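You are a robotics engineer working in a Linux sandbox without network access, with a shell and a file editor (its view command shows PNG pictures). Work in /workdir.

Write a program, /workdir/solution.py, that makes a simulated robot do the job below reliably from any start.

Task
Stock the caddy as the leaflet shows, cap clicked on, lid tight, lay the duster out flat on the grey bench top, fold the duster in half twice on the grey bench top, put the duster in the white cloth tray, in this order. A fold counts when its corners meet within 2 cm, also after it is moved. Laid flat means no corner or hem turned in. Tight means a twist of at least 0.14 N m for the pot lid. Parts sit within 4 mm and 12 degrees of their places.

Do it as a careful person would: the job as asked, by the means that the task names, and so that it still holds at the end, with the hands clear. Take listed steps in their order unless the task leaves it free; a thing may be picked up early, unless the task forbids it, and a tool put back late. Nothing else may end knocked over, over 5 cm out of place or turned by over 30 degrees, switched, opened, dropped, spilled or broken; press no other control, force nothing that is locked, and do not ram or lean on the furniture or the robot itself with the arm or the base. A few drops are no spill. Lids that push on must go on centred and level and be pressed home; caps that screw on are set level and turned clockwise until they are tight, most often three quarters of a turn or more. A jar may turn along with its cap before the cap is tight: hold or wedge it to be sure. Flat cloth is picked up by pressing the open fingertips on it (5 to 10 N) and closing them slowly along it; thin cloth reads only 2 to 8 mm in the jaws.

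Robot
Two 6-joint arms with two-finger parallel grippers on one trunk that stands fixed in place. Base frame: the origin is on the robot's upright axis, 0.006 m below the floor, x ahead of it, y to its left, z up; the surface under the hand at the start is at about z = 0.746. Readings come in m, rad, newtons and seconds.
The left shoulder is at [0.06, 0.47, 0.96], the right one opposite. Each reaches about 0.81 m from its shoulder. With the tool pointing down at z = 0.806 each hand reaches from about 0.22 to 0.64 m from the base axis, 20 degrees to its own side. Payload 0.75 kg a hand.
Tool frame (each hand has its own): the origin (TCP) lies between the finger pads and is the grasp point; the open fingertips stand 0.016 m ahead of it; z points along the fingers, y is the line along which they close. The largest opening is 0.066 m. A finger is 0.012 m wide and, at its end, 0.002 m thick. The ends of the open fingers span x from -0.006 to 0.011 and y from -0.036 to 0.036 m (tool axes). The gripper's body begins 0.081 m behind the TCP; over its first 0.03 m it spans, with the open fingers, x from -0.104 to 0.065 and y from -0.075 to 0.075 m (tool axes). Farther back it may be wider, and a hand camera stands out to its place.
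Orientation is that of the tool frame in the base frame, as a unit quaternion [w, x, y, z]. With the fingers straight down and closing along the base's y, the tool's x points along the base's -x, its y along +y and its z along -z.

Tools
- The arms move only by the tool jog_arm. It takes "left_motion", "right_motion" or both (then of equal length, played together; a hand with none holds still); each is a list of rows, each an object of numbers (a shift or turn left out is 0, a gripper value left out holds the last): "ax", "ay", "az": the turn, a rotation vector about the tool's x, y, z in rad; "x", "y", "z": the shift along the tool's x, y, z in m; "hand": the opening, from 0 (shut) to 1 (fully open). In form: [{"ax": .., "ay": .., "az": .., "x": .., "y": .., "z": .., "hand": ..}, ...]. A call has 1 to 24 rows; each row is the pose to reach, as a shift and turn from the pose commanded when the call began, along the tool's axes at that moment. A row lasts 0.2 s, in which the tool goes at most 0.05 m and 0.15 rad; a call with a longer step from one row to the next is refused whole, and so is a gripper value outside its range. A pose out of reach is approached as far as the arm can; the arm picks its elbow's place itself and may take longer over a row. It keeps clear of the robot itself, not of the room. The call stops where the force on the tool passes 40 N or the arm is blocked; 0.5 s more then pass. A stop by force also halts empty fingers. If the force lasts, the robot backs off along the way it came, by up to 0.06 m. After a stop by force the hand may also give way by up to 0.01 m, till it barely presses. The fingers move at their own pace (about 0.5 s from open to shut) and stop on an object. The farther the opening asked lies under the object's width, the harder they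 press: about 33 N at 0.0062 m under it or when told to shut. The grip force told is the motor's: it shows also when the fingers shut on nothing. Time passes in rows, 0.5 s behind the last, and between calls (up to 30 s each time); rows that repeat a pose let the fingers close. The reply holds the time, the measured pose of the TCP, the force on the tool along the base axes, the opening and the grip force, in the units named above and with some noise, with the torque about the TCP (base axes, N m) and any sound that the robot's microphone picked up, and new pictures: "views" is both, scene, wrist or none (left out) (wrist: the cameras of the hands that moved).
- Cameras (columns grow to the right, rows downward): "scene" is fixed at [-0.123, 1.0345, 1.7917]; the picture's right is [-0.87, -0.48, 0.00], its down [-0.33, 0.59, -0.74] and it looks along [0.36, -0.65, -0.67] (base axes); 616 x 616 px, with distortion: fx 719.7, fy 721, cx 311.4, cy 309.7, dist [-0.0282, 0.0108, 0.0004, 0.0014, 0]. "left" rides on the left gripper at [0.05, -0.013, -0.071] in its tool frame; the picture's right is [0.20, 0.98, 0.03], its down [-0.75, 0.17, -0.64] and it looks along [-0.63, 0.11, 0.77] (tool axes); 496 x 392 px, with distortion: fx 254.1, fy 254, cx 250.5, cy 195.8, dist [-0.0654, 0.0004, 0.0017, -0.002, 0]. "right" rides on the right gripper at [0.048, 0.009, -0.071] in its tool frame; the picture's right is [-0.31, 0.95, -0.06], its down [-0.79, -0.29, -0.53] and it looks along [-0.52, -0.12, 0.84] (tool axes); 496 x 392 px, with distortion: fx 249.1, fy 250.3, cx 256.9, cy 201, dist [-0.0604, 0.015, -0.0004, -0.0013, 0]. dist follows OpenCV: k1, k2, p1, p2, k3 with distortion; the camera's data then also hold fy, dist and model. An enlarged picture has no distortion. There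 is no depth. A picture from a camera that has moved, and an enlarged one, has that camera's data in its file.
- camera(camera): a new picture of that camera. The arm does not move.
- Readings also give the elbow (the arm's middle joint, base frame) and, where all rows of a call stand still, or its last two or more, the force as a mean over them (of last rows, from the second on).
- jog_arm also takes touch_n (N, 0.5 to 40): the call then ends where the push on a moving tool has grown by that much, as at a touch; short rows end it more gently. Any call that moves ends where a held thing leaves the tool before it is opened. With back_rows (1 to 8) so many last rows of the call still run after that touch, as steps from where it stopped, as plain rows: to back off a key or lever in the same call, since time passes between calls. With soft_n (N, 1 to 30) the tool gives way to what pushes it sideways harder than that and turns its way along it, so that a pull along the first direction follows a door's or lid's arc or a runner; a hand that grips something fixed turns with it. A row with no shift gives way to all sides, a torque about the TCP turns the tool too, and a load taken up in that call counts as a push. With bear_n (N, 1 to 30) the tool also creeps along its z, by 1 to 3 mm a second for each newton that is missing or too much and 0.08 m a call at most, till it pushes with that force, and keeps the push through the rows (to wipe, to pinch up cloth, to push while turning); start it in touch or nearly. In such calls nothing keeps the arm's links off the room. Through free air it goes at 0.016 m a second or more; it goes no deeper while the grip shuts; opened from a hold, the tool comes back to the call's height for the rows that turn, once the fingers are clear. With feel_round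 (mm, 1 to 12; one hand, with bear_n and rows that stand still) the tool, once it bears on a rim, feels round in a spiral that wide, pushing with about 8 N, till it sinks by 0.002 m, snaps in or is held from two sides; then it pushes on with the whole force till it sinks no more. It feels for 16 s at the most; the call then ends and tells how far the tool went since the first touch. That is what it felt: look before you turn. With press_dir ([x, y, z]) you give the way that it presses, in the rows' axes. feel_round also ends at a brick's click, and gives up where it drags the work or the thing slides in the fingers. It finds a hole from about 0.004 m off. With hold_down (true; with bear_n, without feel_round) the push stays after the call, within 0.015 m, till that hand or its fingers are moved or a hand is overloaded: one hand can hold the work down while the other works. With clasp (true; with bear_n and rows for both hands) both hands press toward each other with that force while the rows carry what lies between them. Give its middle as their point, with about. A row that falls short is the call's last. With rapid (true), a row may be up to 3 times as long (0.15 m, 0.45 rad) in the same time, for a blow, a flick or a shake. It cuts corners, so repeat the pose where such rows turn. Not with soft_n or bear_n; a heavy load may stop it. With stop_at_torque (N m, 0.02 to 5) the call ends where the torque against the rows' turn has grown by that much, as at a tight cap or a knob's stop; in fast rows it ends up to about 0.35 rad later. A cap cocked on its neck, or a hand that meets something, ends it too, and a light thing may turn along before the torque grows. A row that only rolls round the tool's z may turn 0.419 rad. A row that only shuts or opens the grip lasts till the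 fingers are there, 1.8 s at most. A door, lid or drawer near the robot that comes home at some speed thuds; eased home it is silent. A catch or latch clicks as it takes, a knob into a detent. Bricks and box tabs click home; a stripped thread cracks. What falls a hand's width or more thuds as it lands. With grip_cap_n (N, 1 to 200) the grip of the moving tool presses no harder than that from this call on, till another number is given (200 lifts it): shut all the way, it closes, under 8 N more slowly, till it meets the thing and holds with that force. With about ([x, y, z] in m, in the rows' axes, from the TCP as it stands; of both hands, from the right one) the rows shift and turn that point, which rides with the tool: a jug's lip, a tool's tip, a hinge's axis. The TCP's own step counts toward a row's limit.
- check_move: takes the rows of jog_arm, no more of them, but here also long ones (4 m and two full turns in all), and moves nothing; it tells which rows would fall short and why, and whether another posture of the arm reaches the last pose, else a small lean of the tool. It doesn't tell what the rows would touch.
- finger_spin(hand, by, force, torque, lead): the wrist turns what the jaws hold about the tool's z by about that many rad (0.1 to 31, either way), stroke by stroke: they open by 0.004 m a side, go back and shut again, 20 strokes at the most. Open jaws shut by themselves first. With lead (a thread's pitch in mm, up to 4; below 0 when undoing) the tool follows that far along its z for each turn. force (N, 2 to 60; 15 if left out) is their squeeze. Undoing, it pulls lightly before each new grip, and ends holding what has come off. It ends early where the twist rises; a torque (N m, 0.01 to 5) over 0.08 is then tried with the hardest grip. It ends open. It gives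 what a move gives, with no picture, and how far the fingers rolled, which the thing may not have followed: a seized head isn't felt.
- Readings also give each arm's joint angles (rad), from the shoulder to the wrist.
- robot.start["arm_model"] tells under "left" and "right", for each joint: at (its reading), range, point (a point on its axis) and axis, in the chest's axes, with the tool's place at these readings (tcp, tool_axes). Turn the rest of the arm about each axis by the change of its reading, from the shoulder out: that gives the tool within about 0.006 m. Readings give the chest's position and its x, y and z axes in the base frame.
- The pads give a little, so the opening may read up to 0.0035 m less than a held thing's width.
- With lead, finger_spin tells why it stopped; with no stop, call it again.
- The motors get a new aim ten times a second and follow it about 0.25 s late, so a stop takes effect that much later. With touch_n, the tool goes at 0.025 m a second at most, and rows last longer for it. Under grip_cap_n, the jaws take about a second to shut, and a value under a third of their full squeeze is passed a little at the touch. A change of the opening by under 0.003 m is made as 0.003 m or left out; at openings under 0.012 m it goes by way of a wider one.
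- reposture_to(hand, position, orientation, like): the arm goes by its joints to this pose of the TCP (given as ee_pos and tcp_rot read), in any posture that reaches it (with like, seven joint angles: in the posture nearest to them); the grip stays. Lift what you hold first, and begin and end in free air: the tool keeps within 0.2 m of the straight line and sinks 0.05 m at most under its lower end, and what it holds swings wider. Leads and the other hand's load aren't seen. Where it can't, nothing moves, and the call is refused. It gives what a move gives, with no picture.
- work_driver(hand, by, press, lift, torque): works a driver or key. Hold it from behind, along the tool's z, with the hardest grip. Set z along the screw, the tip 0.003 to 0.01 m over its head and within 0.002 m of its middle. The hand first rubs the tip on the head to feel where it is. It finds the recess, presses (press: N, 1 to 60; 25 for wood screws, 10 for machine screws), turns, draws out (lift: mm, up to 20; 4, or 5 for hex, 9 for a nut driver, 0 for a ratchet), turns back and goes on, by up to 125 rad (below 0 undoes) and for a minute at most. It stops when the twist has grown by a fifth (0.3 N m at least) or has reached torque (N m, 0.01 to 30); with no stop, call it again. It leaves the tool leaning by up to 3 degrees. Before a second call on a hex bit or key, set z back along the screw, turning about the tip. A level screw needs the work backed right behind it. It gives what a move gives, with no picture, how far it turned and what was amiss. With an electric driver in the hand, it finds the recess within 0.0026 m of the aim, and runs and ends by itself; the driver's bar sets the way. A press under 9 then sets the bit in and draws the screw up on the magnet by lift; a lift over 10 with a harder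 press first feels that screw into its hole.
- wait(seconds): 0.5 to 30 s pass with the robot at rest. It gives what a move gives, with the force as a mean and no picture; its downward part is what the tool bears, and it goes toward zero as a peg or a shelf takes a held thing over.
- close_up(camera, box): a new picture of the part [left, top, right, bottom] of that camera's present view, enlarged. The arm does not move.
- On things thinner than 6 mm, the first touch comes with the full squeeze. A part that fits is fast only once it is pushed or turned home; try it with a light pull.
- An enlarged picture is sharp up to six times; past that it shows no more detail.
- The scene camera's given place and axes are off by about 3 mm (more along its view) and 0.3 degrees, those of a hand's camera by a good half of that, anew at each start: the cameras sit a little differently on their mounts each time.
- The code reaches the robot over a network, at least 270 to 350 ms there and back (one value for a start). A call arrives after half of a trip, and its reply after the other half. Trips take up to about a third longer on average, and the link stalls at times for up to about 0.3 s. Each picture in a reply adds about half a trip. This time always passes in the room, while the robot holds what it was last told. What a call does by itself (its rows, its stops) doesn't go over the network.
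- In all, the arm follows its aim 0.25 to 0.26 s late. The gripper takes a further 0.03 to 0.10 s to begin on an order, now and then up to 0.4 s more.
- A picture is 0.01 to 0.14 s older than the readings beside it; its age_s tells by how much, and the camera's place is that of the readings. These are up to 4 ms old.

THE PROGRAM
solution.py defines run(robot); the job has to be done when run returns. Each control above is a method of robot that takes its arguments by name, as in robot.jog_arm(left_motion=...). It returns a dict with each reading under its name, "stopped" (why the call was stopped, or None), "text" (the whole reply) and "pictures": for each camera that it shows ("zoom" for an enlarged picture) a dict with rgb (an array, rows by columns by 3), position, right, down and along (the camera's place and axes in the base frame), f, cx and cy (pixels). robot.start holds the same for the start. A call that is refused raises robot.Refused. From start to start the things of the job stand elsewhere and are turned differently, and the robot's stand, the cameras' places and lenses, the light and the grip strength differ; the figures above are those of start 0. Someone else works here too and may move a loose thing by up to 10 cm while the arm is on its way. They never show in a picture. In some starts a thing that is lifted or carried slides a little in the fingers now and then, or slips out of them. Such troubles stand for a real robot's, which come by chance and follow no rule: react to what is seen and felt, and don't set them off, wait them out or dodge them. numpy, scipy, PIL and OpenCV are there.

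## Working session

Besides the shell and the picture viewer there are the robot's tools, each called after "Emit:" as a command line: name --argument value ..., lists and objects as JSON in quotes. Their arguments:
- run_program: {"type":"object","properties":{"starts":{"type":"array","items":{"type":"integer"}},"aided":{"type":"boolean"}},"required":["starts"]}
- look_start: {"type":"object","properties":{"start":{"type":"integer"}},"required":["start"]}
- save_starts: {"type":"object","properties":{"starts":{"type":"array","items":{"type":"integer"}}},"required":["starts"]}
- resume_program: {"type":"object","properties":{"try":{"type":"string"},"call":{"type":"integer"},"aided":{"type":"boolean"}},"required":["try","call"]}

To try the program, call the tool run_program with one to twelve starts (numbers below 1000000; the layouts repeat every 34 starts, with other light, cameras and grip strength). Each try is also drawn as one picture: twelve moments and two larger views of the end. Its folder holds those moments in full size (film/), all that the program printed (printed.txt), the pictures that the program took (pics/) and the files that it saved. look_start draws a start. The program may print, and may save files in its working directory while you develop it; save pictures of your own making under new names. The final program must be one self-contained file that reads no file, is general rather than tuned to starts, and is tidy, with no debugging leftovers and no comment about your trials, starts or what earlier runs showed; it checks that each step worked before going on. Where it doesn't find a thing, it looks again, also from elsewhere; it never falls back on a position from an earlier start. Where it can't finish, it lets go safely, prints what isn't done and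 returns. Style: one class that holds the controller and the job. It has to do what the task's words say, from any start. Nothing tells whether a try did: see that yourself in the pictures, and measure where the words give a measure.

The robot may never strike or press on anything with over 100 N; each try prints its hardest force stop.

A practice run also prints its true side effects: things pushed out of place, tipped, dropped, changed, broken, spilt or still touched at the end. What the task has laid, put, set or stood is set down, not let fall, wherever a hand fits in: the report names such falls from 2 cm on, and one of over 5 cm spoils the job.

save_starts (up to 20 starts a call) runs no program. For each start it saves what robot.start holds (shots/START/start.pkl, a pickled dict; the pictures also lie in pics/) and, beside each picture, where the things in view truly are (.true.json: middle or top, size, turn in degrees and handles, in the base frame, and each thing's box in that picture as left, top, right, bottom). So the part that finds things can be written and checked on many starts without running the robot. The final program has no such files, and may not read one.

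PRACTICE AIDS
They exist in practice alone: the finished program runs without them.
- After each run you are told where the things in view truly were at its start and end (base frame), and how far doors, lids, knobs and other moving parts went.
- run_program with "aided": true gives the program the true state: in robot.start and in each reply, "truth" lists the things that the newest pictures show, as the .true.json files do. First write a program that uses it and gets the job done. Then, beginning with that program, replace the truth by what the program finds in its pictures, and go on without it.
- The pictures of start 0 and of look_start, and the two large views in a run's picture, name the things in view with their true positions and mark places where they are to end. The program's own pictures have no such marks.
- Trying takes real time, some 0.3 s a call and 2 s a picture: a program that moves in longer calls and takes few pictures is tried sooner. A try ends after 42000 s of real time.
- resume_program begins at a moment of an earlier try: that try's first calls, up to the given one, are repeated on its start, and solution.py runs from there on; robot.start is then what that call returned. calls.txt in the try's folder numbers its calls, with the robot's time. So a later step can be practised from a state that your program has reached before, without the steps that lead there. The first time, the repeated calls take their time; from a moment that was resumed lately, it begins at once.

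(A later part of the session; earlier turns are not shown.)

View /workdir/tmp/o.png

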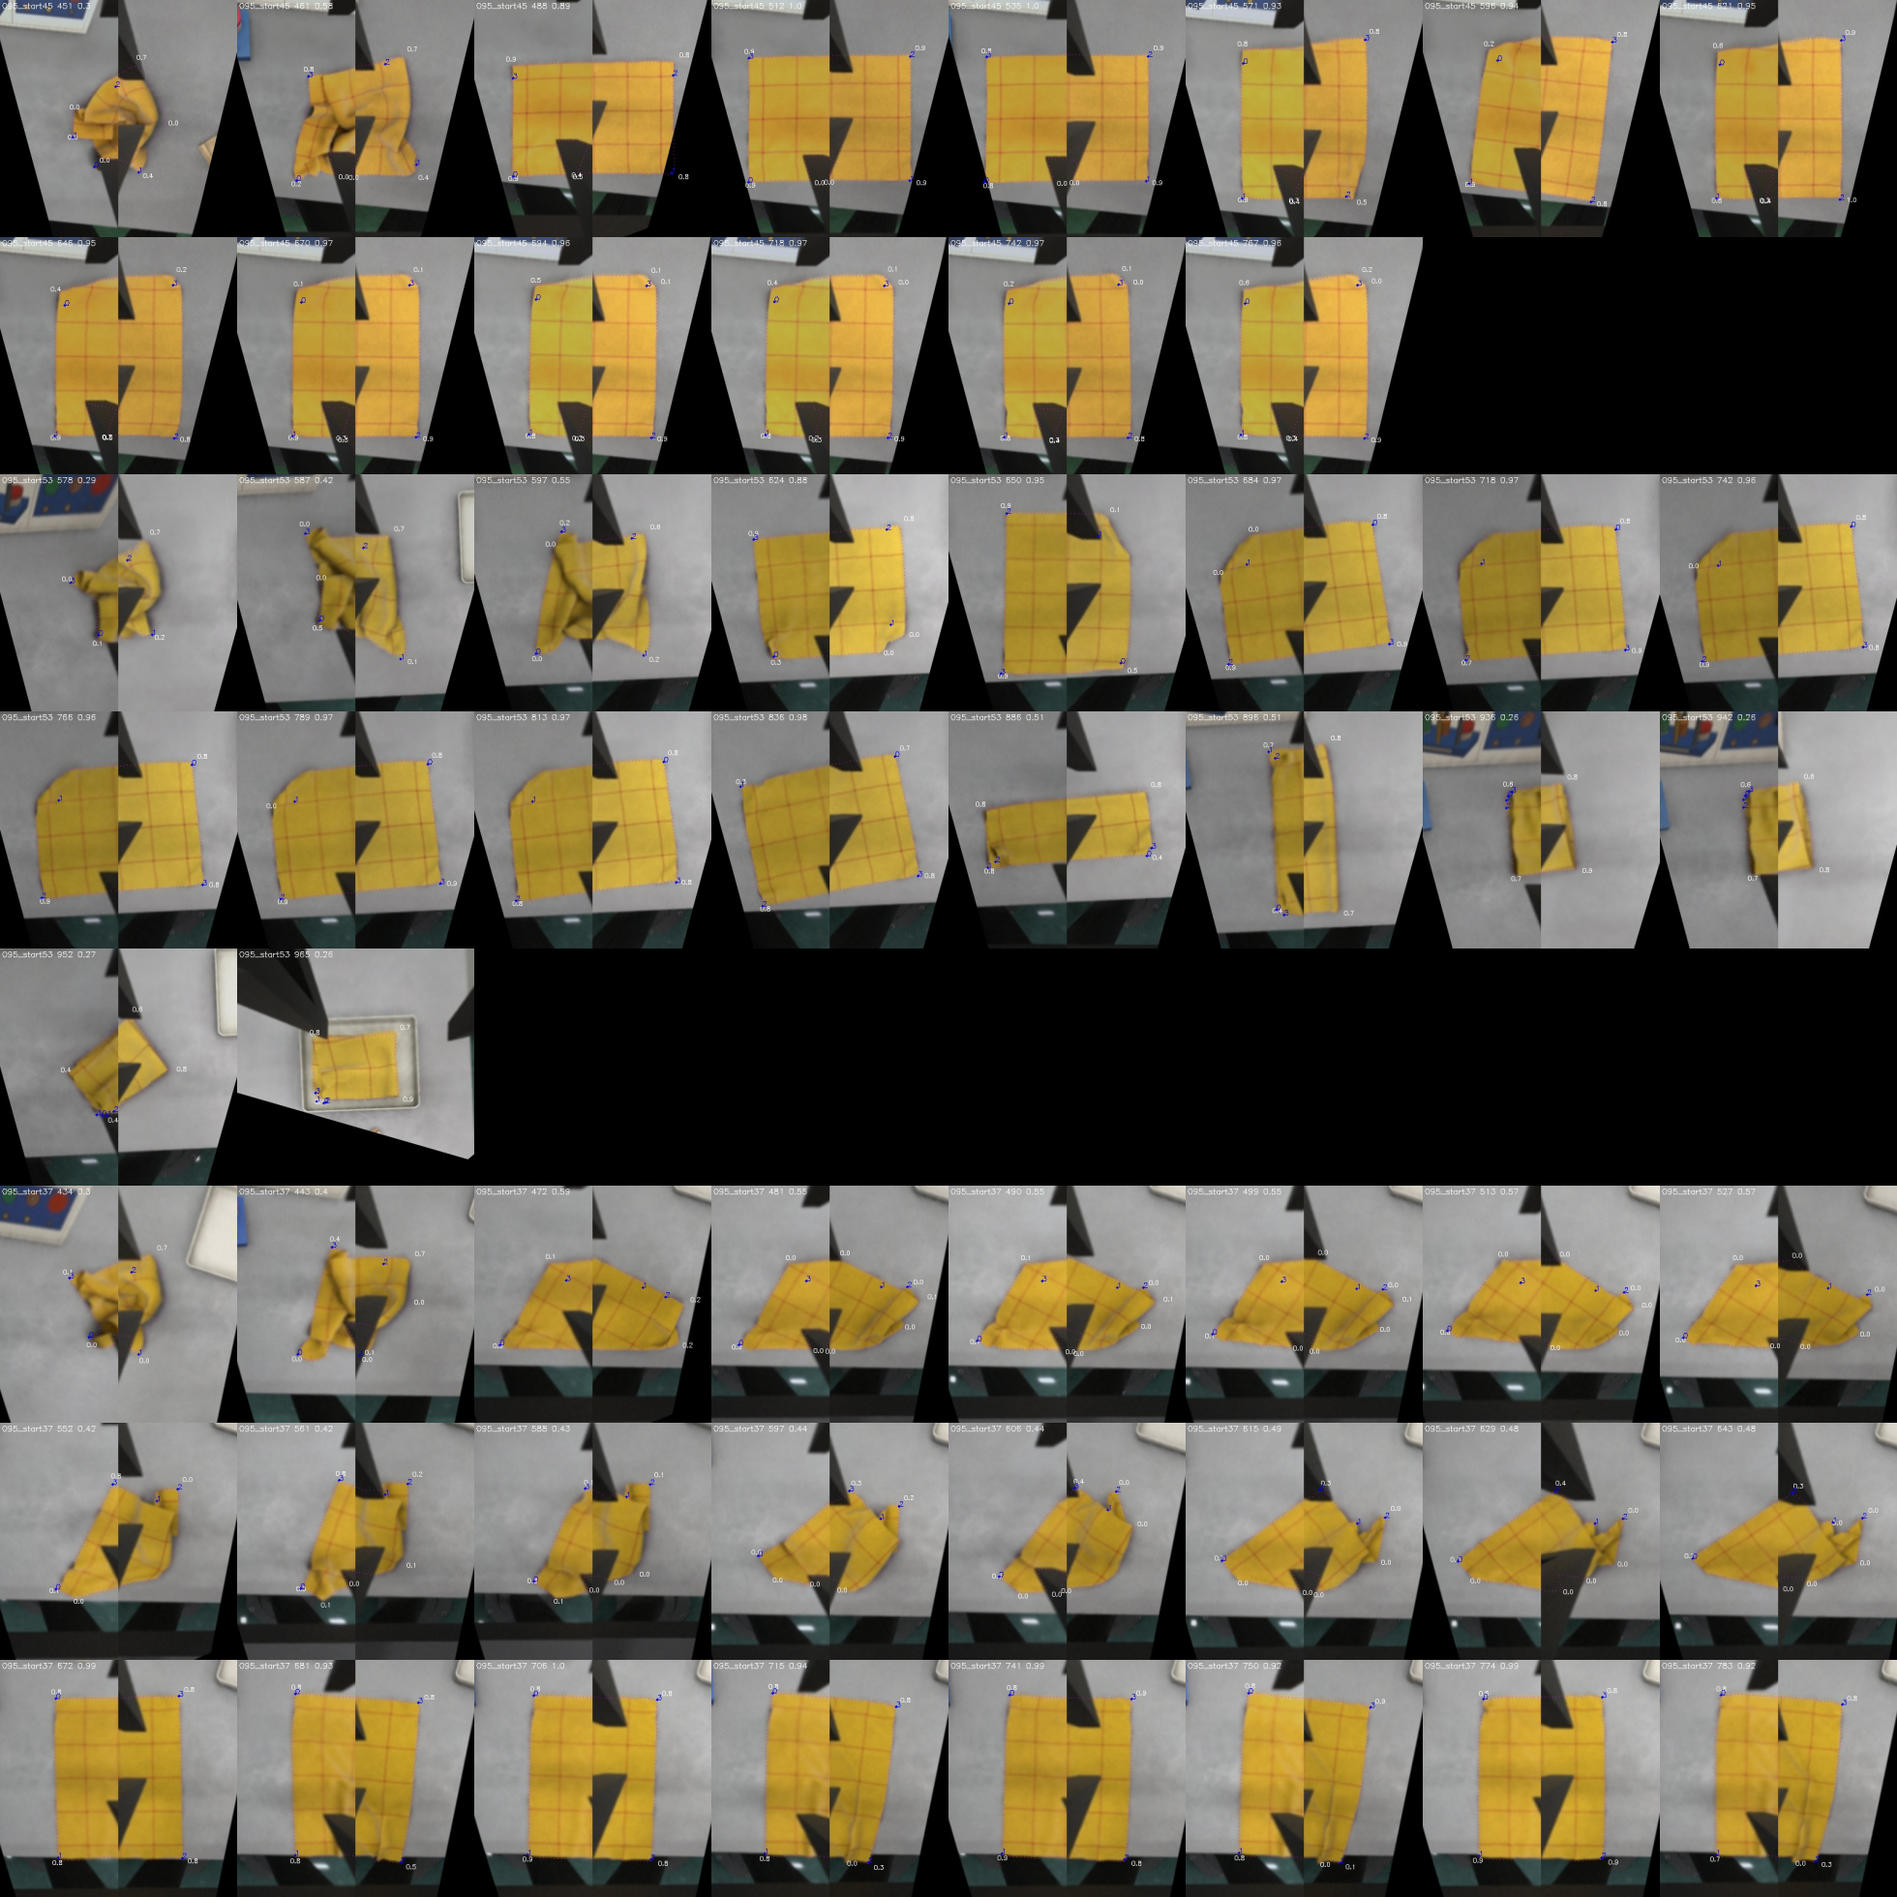

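```bash
cd /workdir && cat tmp/chain.py tmp/chain2.py; N=4 python tmp/cl.py 4 160 '095_start3*' '095_start4[259]' '095_start5[1-4]' '093*'; python - <<'E'
import cv2,numpy as np
im=cv2.imread('/workdir/tmp/o.png');n=im.shape[0]//160;k=-(-n//3);im=np.pad(im,((0,(3*k-n)*160),(0,0),(0,0)));cv2.imwrite('/workdir/tmp/o.png',np.hstack(np.split(im,3)))
E
```

```text
import numpy as np, itertools, sys
def sim(rows,depth,P,T=None):
    """rows: (K,R,2) back,height at 0.2 s; P list of (kappa,curl,mu,tau,damp). x=back (away from robot)"""
    rows=np.array(rows,float);K,R,_=rows.shape;P=np.array(P);M=len(P)
    L=depth-.024;n=int(round(L/.028));l=L/n
    kap,curl,mu,tau,damp,dz=[np.tile(c,K) for c in P.T];rr=np.repeat(rows,M,0);B=K*M;rr[...,1]+=dz[:,None]
    x=np.zeros((n+1,B,2));x[...,0]=rr[:,0,0];x[...,1]=rr[:,0,1]-l*np.arange(n+1)[:,None];v=np.zeros_like(x);h=rr[:,0].copy()
    dt=.001;rest=np.zeros((n-1,B));rest[-1]=-curl;w=np.ones(n+1);w[0]=0;far=np.zeros(B)
    for i in range(-1200,int(((R-1)*.2+.7)/dt)):
        t=max(i*dt/.2,0);k=min(int(t),R-2);f=min(t-k,1);aim=rr[:,k]*(1-f)+rr[:,k+1]*f;h+=(aim-h)*(dt/tau)[:,None]
        d=x[1:]-x[:-1];a=np.arctan2(d[...,0],-d[...,1]);b=(np.diff(a,axis=0)+np.pi+1*np.sign(curl))%(2*np.pi)-np.pi-1*np.sign(curl)
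        tq=-kap*9.81*(b-rest);q=np.zeros((n,B));q[1:]+=tq;q[:-1]-=tq;nn=np.stack([np.cos(a),np.sin(a)],-1)*q[...,None]
        F=np.zeros_like(x);F[1:]+=nn;F[:-1]-=nn;F[...,1]-=9.81
        dv=v[1:]-v[:-1];F[1:]-=6*dv;F[:-1]+=6*dv
        v+=dt*(F-v*(damp if i>=0 else damp*0+10)[None,:,None]);p=x+dt*v;p[0]=h
        for it in range(4):
            for s in (0,1):
                A,Bb=p[s:-1:2],p[s+1::2];A=A[:len(Bb)];wa=w[s:-1:2][:len(Bb),None,None];d=Bb-A;r=np.hypot(d[...,0],d[...,1])[...,None];c=d*(1-l/r)/(wa+1);A+=wa*c;Bb-=c
            pen=np.maximum(-p[...,1],0);p[...,1]+=pen;sl=p[...,0]-x[...,0];p[...,0]-=np.clip(sl,-mu*pen,mu*pen)
        v=(p-x)/dt;x=p;far=np.maximum(far,x[...,0].max(0))
        if i==-1: hang=np.degrees(a[-1])
    ok=(x[-1,:,0]>x[-2,:,0])&(x[-2,:,0]>x[-3,:,0])
    return ok.reshape(K,M),x[-1,:,0].reshape(K,M),far.reshape(K,M),hang[:M]
def pad(paths):
    R=max(map(len,paths));return [list(p)+[p[-1]]*(R-len(p)) for p in paths]
def slow(stops,step=.016):
    s=np.array(stops);g=np.r_[0,np.cumsum(np.linalg.norm(np.diff(s,axis=0),axis=1))];u=np.linspace(0,g[-1],int(g[-1]/step)+2);return list(zip(np.interp(u,g,s[:,0]),np.interp(u,g,s[:,1])))
from chain import *
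rng=np.random.default_rng(1);M=24
P=np.c_[rng.choice([.3,.6,1.2],M),rng.uniform(.9,1.9,M),rng.uniform(.35,.8,M),rng.uniform(.04,.2,M),rng.uniform(.2,2.5,M),np.linspace(-.014,.014,M)]
def path(D,start,nf,h0,a,x1):
    r=[(D+x1-.045*nf+.045*i,D+h0) for i in range(nf+1)]
    for ang in a: r.append((r[-1][0]-.045*np.cos(ang),r[-1][1]-.045*np.sin(ang)))
    return r+slow([r[-1],(D-.15,D-.16)],.02)[1:]
D=float(sys.argv[1]);C={}
for nf,h0,a,x1 in itertools.product((0,2,3),(0,-.012),[(.3,.3,1.2),(.5,.5,1.),(.75,.75),(.6,.2,1.),(.2,.6,1.),(0,.6,1.2),(.9,.3,.8)],(.03,)):
    C[str((nf,h0,a,x1))]=path(D,0,nf,h0,a,x1)
ok,tip,far,hang=sim(pad(C.values()),D,P)
print(D,np.sort(hang).round())
for k,o,t,f in zip(C,ok,tip,far): print(D,f'{k:36s}','ok',o.mean().round(2),'tip-final',(1000*(np.percentile(t[o],[5,50,95])-D+.024)).round() if o.any() else '', 'far',round(f.max()-D+.024,2))
```

View /workdir/tmp/o.png

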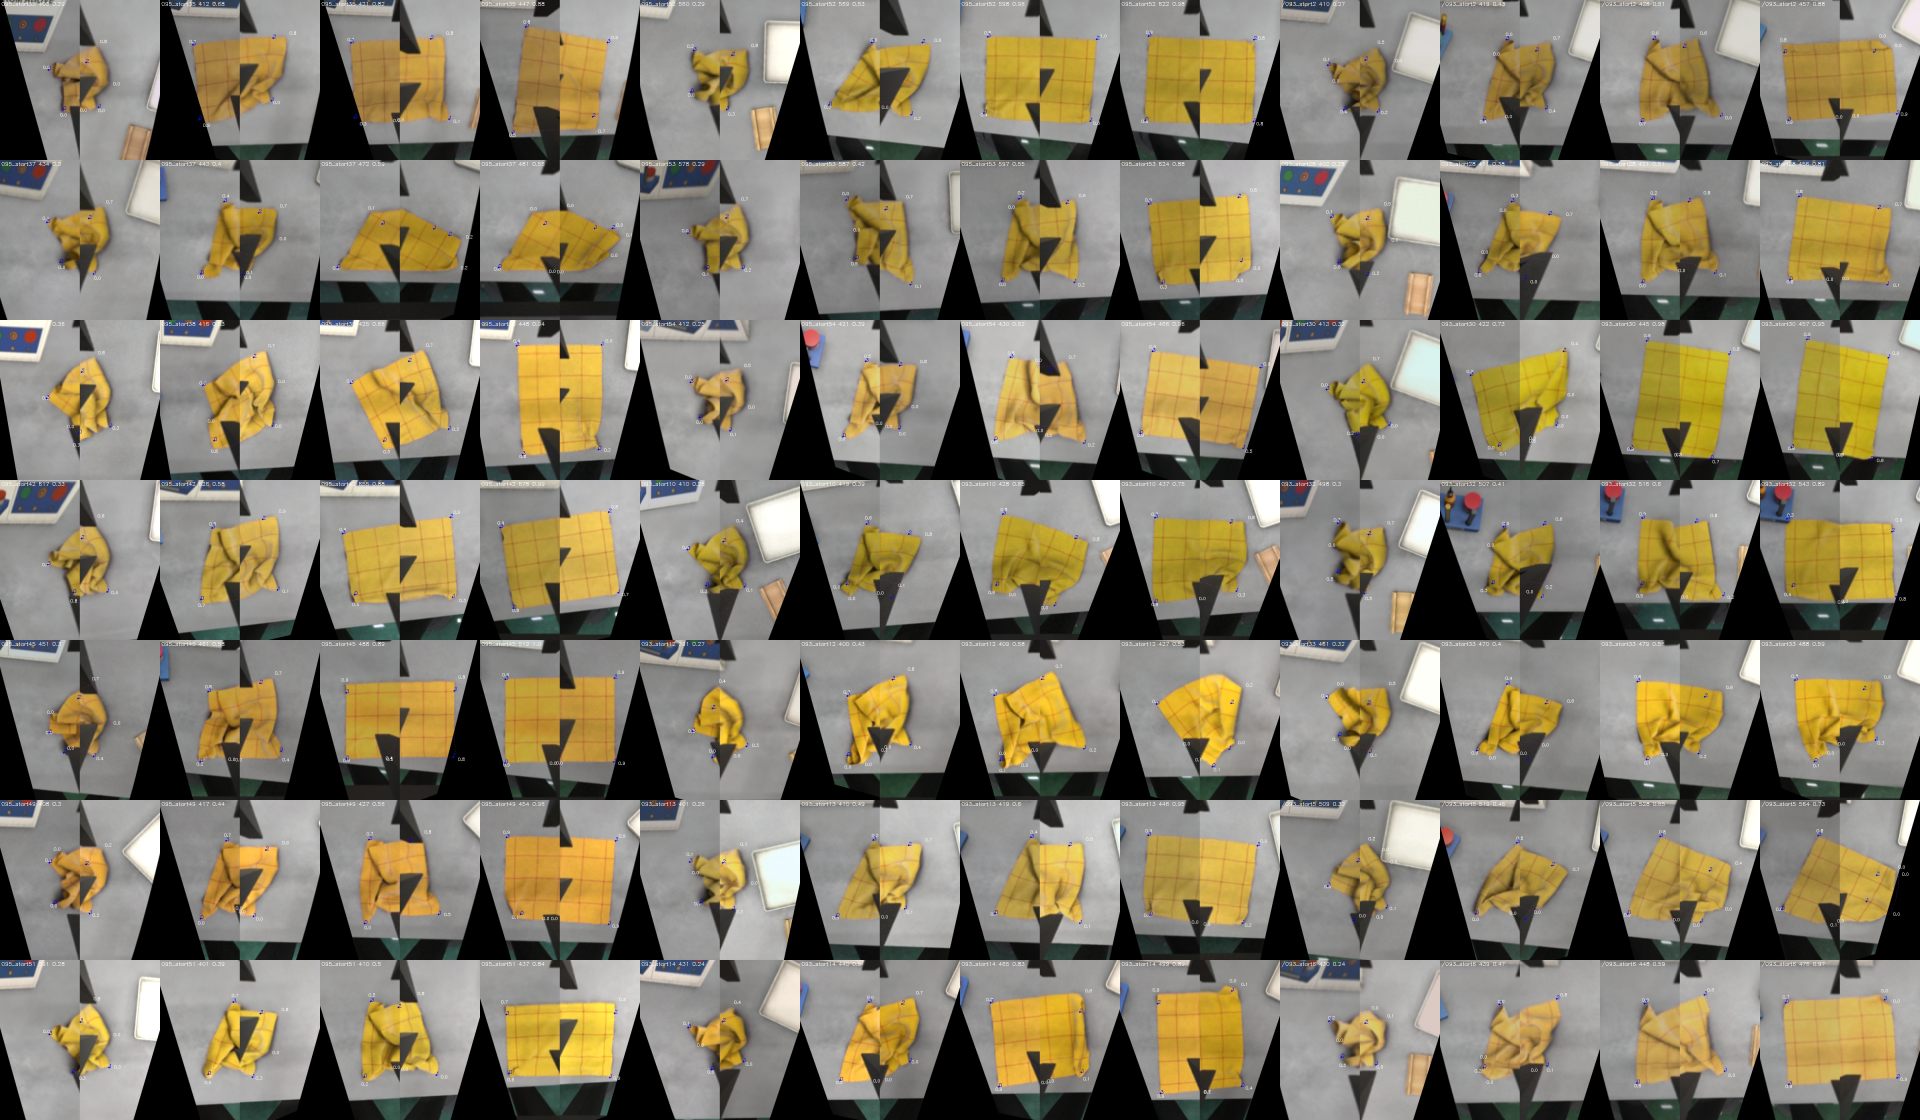

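```bash
cd /workdir && python tmp/tr.py 095_start53 724 738 | cut -c1-120; python tmp/tr.py 095_start53 820 832 | cut -c1-120;python tmp/tr.py 095_start45 700 714 | cut -c1-120; cat > tmp/chain3.py <<'E'
from chain import *
import time
rng=np.random.default_rng(1);M=30
P=np.c_[rng.choice([.3,.6,1.2],M),np.linspace(1.2,2.6,M),rng.uniform(.35,.8,M),rng.uniform(.06,.16,M),rng.uniform(.3,2.5,M),rng.uniform(-.012,.012,M)]
SW=np.array([(-0.086, -0.002), (-0.026, -0.002), (0.034, -0.002), (-0.002, -0.029), (-0.038, -0.057), (-0.064, -0.093),(-0.082, -0.115), (-0.094, -0.129)])
D=float(sys.argv[1]);t=time.time()
ok,tip,far,hang=sim([SW+[D-.024,D]],D,P);print(hang.round(),ok.astype(int),time.time()-t)
def rows(v): return np.array([(v[0],v[1]),(v[2],v[3]),(v[4],v[5]),(v[6],v[7]),(v[8],v[9]),(min(v[8],-.1)-.015,min(v[9],-.125)-.015)])
mu=np.array([-.17,0,-.085,0,0.,0,-.05,-.04,-.1,-.11]);sd=np.array([.02,.01,.02,.015,.02,.02,.03,.03,.03,.03])
lo=np.array([-.2,-.01,-.2,-.03,-.2,-.05,-.2,-.12,-.15,-.17]);hi=np.array([.04,.05,.04,.06,.04,.06,.04,.06,.04,0])
for it in range(7):
    V=np.clip(mu+sd*rng.normal(size=(60,10)),lo,hi);V[0]=mu;R=np.array([rows(v) for v in V])
    ok,tip,far,_=sim(R+[D-.024,D],D,P);step=np.linalg.norm(np.diff(R,axis=1),axis=2).max(1)
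    s=ok.mean(1)-5*np.maximum(far.max(1)-D+.024-.075,0)-8*np.maximum(step-.1,0)-2*np.maximum(D-.024-np.percentile(np.where(ok,tip,D),20,axis=1),0)
    b=np.argsort(-s)[:10];print(it,ok[0].mean().round(2),s[b[0]].round(2),ok[b[0]].astype(int),(R[b[0]]*1000).round().astype(int).tolist(),round(far[b[0]].max()-D+.024,3),flush=True)
    mu=V[b].mean(0);sd=.5*sd+.6*V[b].std(0)
print((rows(mu)*1000).round().astype(int).tolist())
E
cd tmp && (timeout 500 python chain3.py .272 > c1.txt & timeout 500 python chain3.py .354 > c2.txt; wait; cat c1.txt c2.txt)
```

```text
724  579 -245   1 | 504   49   1 | 327   51   1 | 350 -232   1   tips  330   42   2 | 356 -228   1
725  579 -245   1 | 504   49   1 | 329   53   1 | 348 -233   1   tips  331   44   2 | 353 -228   3
726  579 -245   1 | 504   49   1 | 329   53   1 | 348 -232   1   tips  331   44   2 | 353 -228   3
727  508 -234 115 | 461   86 129 | 478   56 351 | 497 -199 350   tips  480   55 358 | 507 -203 359
728  497 -240 115 | 453   80 125 | 478   61 347 | 498 -207 350   tips  480   60 354 | 508 -210 359
729  500 -240 111 | 453   80 123 | 478   67 347 | 501 -215 347   tips  480   67 354 | 511 -219 356
730  501 -241 111 | 451   79 122 | 476   67 345 | 501 -220 346   tips  478   73 355 | 510 -223 355
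731  501 -244 111 | 451   76 118 | 475   66 343 | 500 -222 346   tips  476   74 354 | 509 -226 355
732  500 -244 111 | 451   75 118 | 475   66 343 | 500 -222 346   tips  476   74 354 | 509 -226 355
733  500 -246  27 | 450   74  31 | 478   67 255 | 501 -219 262   tips  480   75 266 | 510 -222 271
734  625 -238   1 | 538   52   1 | 469   67 126 | 494 -221 131   tips  471   74 137 | 503 -224 139
735  625 -238   1 | 538   52   1 | 469   67 126 | 493 -220 131   tips  471   74 137 | 503 -224 139
736  586 -233   1 | 497   57   1 | 318   63   1 | 340 -243   1   tips  318   56   6 | 348 -238   4
738  586 -240   2 | 498   53   1 | 290   89   1 | 317 -275   1   tips  305   71   2 | 337 -254   2
820  581 -223   1 | 488   65   1 | 309   65   1 | 349 -219   1   tips  320   59   3 | 355 -214   3
822  501 -243 114 | 476   76 129 | 468   45 355 | 496 -202 351   tips  480   57 359 | 506 -204 359
823  498 -243 111 | 474   79 125 | 469   51 353 | 497 -210 348   tips  481   63 356 | 507 -212 356
824  503 -241 110 | 468   80 126 | 468   58 353 | 500 -217 347   tips  479   70 356 | 510 -220 355
825  497 -240 112 | 466   83 126 | 465   61 353 | 496 -221 348   tips  475   74 356 | 505 -223 357
826  494 -240 112 | 469   83 125 | 464   61 352 | 495 -221 348   tips  475   74 356 | 505 -223 357
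827  499 -238  24 | 470   85  40 | 468   60 267 | 500 -220 260   tips  479   73 271 | 510 -222 268
828  615 -244   1 | 595  100   4 | 460   61 139 | 492 -222 131   tips  472   73 141 | 502 -224 139
829  615 -244   1 | 595  100   4 | 459   61 139 | 492 -222 131   tips  472   73 141 | 502 -224 139
830  589 -233   1 | 543  111   3 | 302   59   1 | 342 -244   1   tips  320   57   5 | 349 -239   4
832  581 -208   1 | 517  132   2 | 272   90   1 | 321 -268   1   tips  304   68   3 | 337 -253   2
700  544  120   0 | 283  104   0 | 280  -95   0 | 578 -119   0   tips  289   93   3 | 285  -92   3
701  544  120   0 | 283  104   0 | 280  -96   0 | 578 -119   0   tips  289   94   3 | 284  -94   3
703  439  132  32 | 456  112 347 | 461  -64 352 | 477  -85  51   tips  466  114 357 | 465  -66 357
704  434  149  35 | 456  120 347 | 462  -72 347 | 455  -78  45   tips  465  121 357 | 466  -74 353
705  448  160  33 | 457  128 346 | 463  -79 347 | 451  -80  45   tips  466  129 356 | 467  -81 352
706  444  158  33 | 455  130 348 | 459  -81 348 | 448  -83  46   tips  463  132 358 | 463  -83 353
707  440  158  34 | 455  130 348 | 459  -81 348 | 450  -83  46   tips  463  132 358 | 463  -83 353
708  514  126  23 | 521  104 338 | 524 -106 344 | 522 -113  41   tips  530  106 349 | 528 -107 349
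709  570  103   2 | 511  103 209 | 517 -107 213 | 638 -126   0   tips  521  106 219 | 521 -108 218
710  570  103   3 | 511  102 209 | 516 -107 212 | 638 -126   0   tips  521  106 219 | 521 -108 218
711  569  104   2 | 354  103  69 | 357 -105  68 | 638 -126   0   tips  364  106  77 | 362 -109  73
712  552  117   0 | 279  116   0 | 282 -106   2 | 585 -125   0   tips  285  106   4 | 284 -106   6
714  547  119   0 | 252  144   0 | 254 -136   0 | 584 -122   0   tips  272  119   4 | 271 -120   3
[-23. -24. -35. -37. -17. -18. -41. -43. -19. -20. -47. -34. -22. -52.
 -23. -38. -39. -40. -25. -26. -64. -65. -67. -46. -71. -30. -50. -77.
 -32. -33.] [[1 1 1 1 1 1 1 1 1 1 1 1 1 0 1 1 1 1 1 1 0 0 0 1 0 1 1 0 1 1]] 0.8014092445373535
0 0.93 0.87 [1 1 1 1 1 1 1 1 1 1 1 1 1 1 1 1 1 1 1 1 1 0 0 1 0 1 1 0 1 1] [[-119, -1], [-65, 19], [-3, -16], [-85, -35], [-67, -102], [-115, -140]] 0.059
1 0.9 0.89 [1 1 1 1 1 1 1 1 1 1 1 1 1 1 1 1 1 1 1 1 1 1 1 1 0 1 1 0 1 1] [[-172, 19], [-82, 20], [-7, -15], [-82, -30], [-104, -123], [-119, -140]] 0.083
2 0.9 0.9 [1 1 1 1 1 1 1 1 1 1 1 1 1 1 1 1 1 1 1 1 1 1 1 1 0 1 1 0 1 1] [[-148, 9], [-93, -5], [1, -22], [-90, -41], [-94, -128], [-115, -143]] 0.082
3 0.93 0.93 [1 1 1 1 1 1 1 1 1 1 1 1 1 1 1 1 1 1 1 1 1 1 1 1 0 1 1 0 1 1] [[-158, 2], [-79, 5], [-12, -10], [-88, -38], [-95, -109], [-115, -140]] 0.067
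4 0.93 0.93 [1 1 1 1 1 1 1 1 1 1 1 1 1 1 1 1 1 1 1 1 1 1 1 1 0 1 1 0 1 1] [[-142, 0], [-83, 9], [-4, 21], [-67, -42], [-89, -110], [-115, -140]] 0.074
5 0.93 0.93 [1 1 1 1 1 1 1 1 1 1 1 1 1 1 1 1 1 1 1 1 1 1 1 1 0 1 1 0 1 1] [[-148, -2], [-78, -6], [-8, 3], [-82, -35], [-91, -117], [-115, -140]] 0.071
6 0.93 0.93 [1 1 1 1 1 1 1 1 1 1 1 1 1 1 1 1 1 1 1 1 1 1 1 1 0 1 1 0 1 1] [[-155, 0], [-78, -4], [-11, 6], [-85, -45], [-90, -111], [-115, -140]] 0.07
[[-151, 1], [-74, -12], [-13, 7], [-87, -45], [-83, -116], [-115, -140]]
[-23. -24. -35. -37. -17. -18. -41. -43. -19. -20. -47. -34. -22. -52.
 -23. -38. -39. -40. -25. -26. -64. -65. -67. -46. -71. -30. -50. -77.
 -32. -33.] [[1 1 1 1 1 1 1 1 1 1 1 1 1 0 1 1 1 1 1 1 0 0 0 1 0 1 1 0 1 1]] 0.8470621109008789
0 0.77 0.79 [1 1 0 1 0 1 1 1 1 1 1 0 1 1 1 1 1 1 1 1 1 1 0 1 0 1 1 0 1 1] [[-119, -1], [-65, 19], [-3, -16], [-85, -35], [-67, -102], [-115, -140]] 0.076
1 0.93 0.87 [1 1 1 1 1 1 1 1 1 1 1 1 1 1 1 1 1 1 1 1 1 1 0 1 0 1 1 0 1 1] [[-165, 1], [-100, -2], [-27, 0], [-83, -10], [-111, -107], [-126, -140]] 0.079
2 0.9 0.88 [1 1 1 1 1 1 1 1 1 1 1 1 1 1 1 1 1 1 1 1 1 1 0 1 0 1 1 0 1 1] [[-154, 1], [-73, -8], [-22, -1], [-87, -14], [-88, -82], [-115, -140]] 0.079
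3 0.9 0.9 [1 1 1 1 1 1 1 1 1 1 1 1 1 1 1 1 1 1 1 1 1 1 0 1 0 1 1 0 1 1] [[-146, 0], [-76, -1], [-19, -16], [-93, -10], [-89, -83], [-115, -140]] 0.074
4 0.93 0.91 [1 1 1 1 1 1 1 1 1 1 1 1 1 1 1 1 1 1 1 1 1 1 1 1 0 1 1 0 1 1] [[-124, 2], [-67, -4], [-5, -24], [-84, -22], [-88, -92], [-115, -140]] 0.079
5 0.9 0.93 [1 1 1 1 1 1 1 1 1 1 1 1 1 1 1 1 1 1 1 1 1 1 1 1 0 1 1 0 1 1] [[-136, -2], [-73, -8], [-11, -17], [-104, -17], [-98, -87], [-115, -140]] 0.075
6 0.93 0.93 [1 1 1 1 1 1 1 1 1 1 1 1 1 1 1 1 1 1 1 1 1 1 1 1 0 1 1 0 1 1] [[-143, -1], [-73, -5], [-18, -11], [-100, -18], [-94, -92], [-115, -140]] 0.07
[[-137, -1], [-69, -7], [-19, -7], [-104, -20], [-86, -94], [-115, -140]]
```

```bash
cd /workdir && sed -n '/MARK turned/,/\[715/p' runs/095_start52/notes.txt | cut -c1-200; python tmp/tr.py 095_start52 690 715; echo; for r in runs/09[235]_start* runs/08[4-9]_start*; do n=$(grep -c ">> jog_arm stopped.*left the tool" $r/notes.txt); m=$(grep -c " LAY " $r/notes.txt); echo -n "${r#runs/}:$n/$m $(grep '>> jog_arm stopped.*left the tool' $r/notes.txt | sed -E 's/^\[([0-9]+).*row ([0-9]+) \((.).*/\1\3\2/' | tr '\n' ',') "; done
```

```text
[678 1255.0] MARK turned real 1724 cpu 57
[680 1261.6] aim left [ 1.15 -1.43] 1.0
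[681 1261.6] aim right [0.27 2.09] 1.0
[689 1280.9]    SNAP left [[327, 91, 12], [662, 89, 7], [660, 75, 6], [338, 84, 13]] 0.027 6 [-3.8  2.5  2.6] 0.0046
[692 1285.9]    SNAP left [[320, 89, 6], [662, 90, 7], [661, 76, 6], [330, 85, 6]] 0.027 122 [-2.4  2.5  2.3]
[694 1289.7]    SNAP left [[316, 87, 6], [662, 90, 7], [661, 76, 6], [326, 83, 7]] 0.027 113 [ 4.2 -1.  -2.9]
[696 1292.4]    SNAP left [[315, 88, 5], [662, 90, 7], [661, 76, 6], [322, 83, 13]] 0.0024 132 [-0.2  0.1  3.7]
[701 1306.5]    SNAP right [[317, 89, 8], [643, 45, 7], [640, 32, 6], [323, 85, 12]] 0.0 93 [0.5 0.9 1.2] 0.0
[704 1313.7]    SNAP right [[316, 89, 7], [631, 28, 8], [626, 14, 6], [322, 85, 12]] 0.0 86 [0.3 1.4 2.6] 0.006
[707 1320.9]    SNAP right [[317, 90, 8], [613, 10, 8], [607, -3, 6], [322, 85, 12]] 0.0 80 [-0.8  0.2  3. ] 0.012
[707 1320.9] FAILED fold_duster () the duster slipped out of the fingers
[715 1336.0] cloth area 0.451 sides [322. 140. 328. 129.] dent 11 | (0.45, 34) [[301, 107, 5], [613, 10, 8], [607, -2, 6], [305, 104, 6]] ('GAP', [5, 13, 326, 320, 324, 322])
690  336   94  20 | 663   89   6 | 661   75   6 | 345   90  18   tips  353   79  13 | 361   72   6
691  320   89   6 | 662   90   7 | 661   76   6 | 330   85   6   tips  353   79  13 | 347  -46  62
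693  316   87   6 | 662   90   7 | 661   76   6 | 326   83   7   tips  351   71  12 | 347  -46  62
695  315   88   5 | 662   90   7 | 661   76   6 | 322   83  13   tips  349   77   3 | 347  -46  62
697  315   88   6 | 662   90   7 | 661   76   6 | 322   83  13   tips  349   77   3 | 372  -44 188
699  317   89   8 | 643   45   8 | 640   32   6 | 323   85  12   tips  349   77   3 | 349  -13  14
700  317   89   8 | 643   45   7 | 640   32   6 | 323   85  12   tips  349   77   3 | 345  -20   5
702  316   89   7 | 631   28   8 | 626   14   6 | 322   85  12   tips  349   77   3 | 349   -7  14
705  317   90   8 | 613   10   8 | 607   -3   6 | 322   85  12   tips  349   77   3 | 350   -1  15
709  318   92  10 | 613   10   8 | 607   -3   6 | 322   89  14   tips  349   73   7 | 346   -8   4
710  301  107   5 | 613   10   8 | 607   -3   6 | 305  103   6   tips  347   74 168 | 346   -8   4
712  301  107   5 | 613   10   8 | 607   -2   6 | 305  104   6   tips  347   74 168 | 345   -5 168

092_start145:0/0  092_start77:0/0  092_start9:0/0  093_start10:3/12 628l4,689r9,778r2, 093_start12:2/9 418l4,641l4, 093_start13:0/5  093_start14:0/9  093_start2:2/8 470r2,686l4, 093_start26:0/0  093_start28:0/13  093_start30:0/8  093_start32:0/6  093_start33:1/7 669r14, 093_start5:1/7 805r9, 093_start6:0/8  095_start35:1/7 512r3, 095_start37:0/7  095_start38:0/3  095_start41:4/0 313r7,425r6,446r6,463r13, 095_start42:0/2  095_start45:0/12  095_start49:0/3  095_start50:0/0  095_start51:1/3 544r8, 095_start52:0/5  095_start53:0/9  095_start54:0/2  084_start17:0/0  085_start1:4/0 576l12,990l2,1016l2,1053l2, 085_start11:1/0 432l4, 085_start22:2/0 170l5,732l3, 085_start23:1/0 522r7, 085_start24:0/0  085_start25:0/0  085_start27:2/0 334r6,336r1, 085_start3:3/0 369r6,624l2,634l2, 085_start4:2/0 846l8,909l3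, 085_start7:0/0  085_start8:0/0  085_start9:0/0  086_start4:0/0  087_start17:0/0  088_start9:0/0  089_start43:0/0  089_start9:0/0  
```

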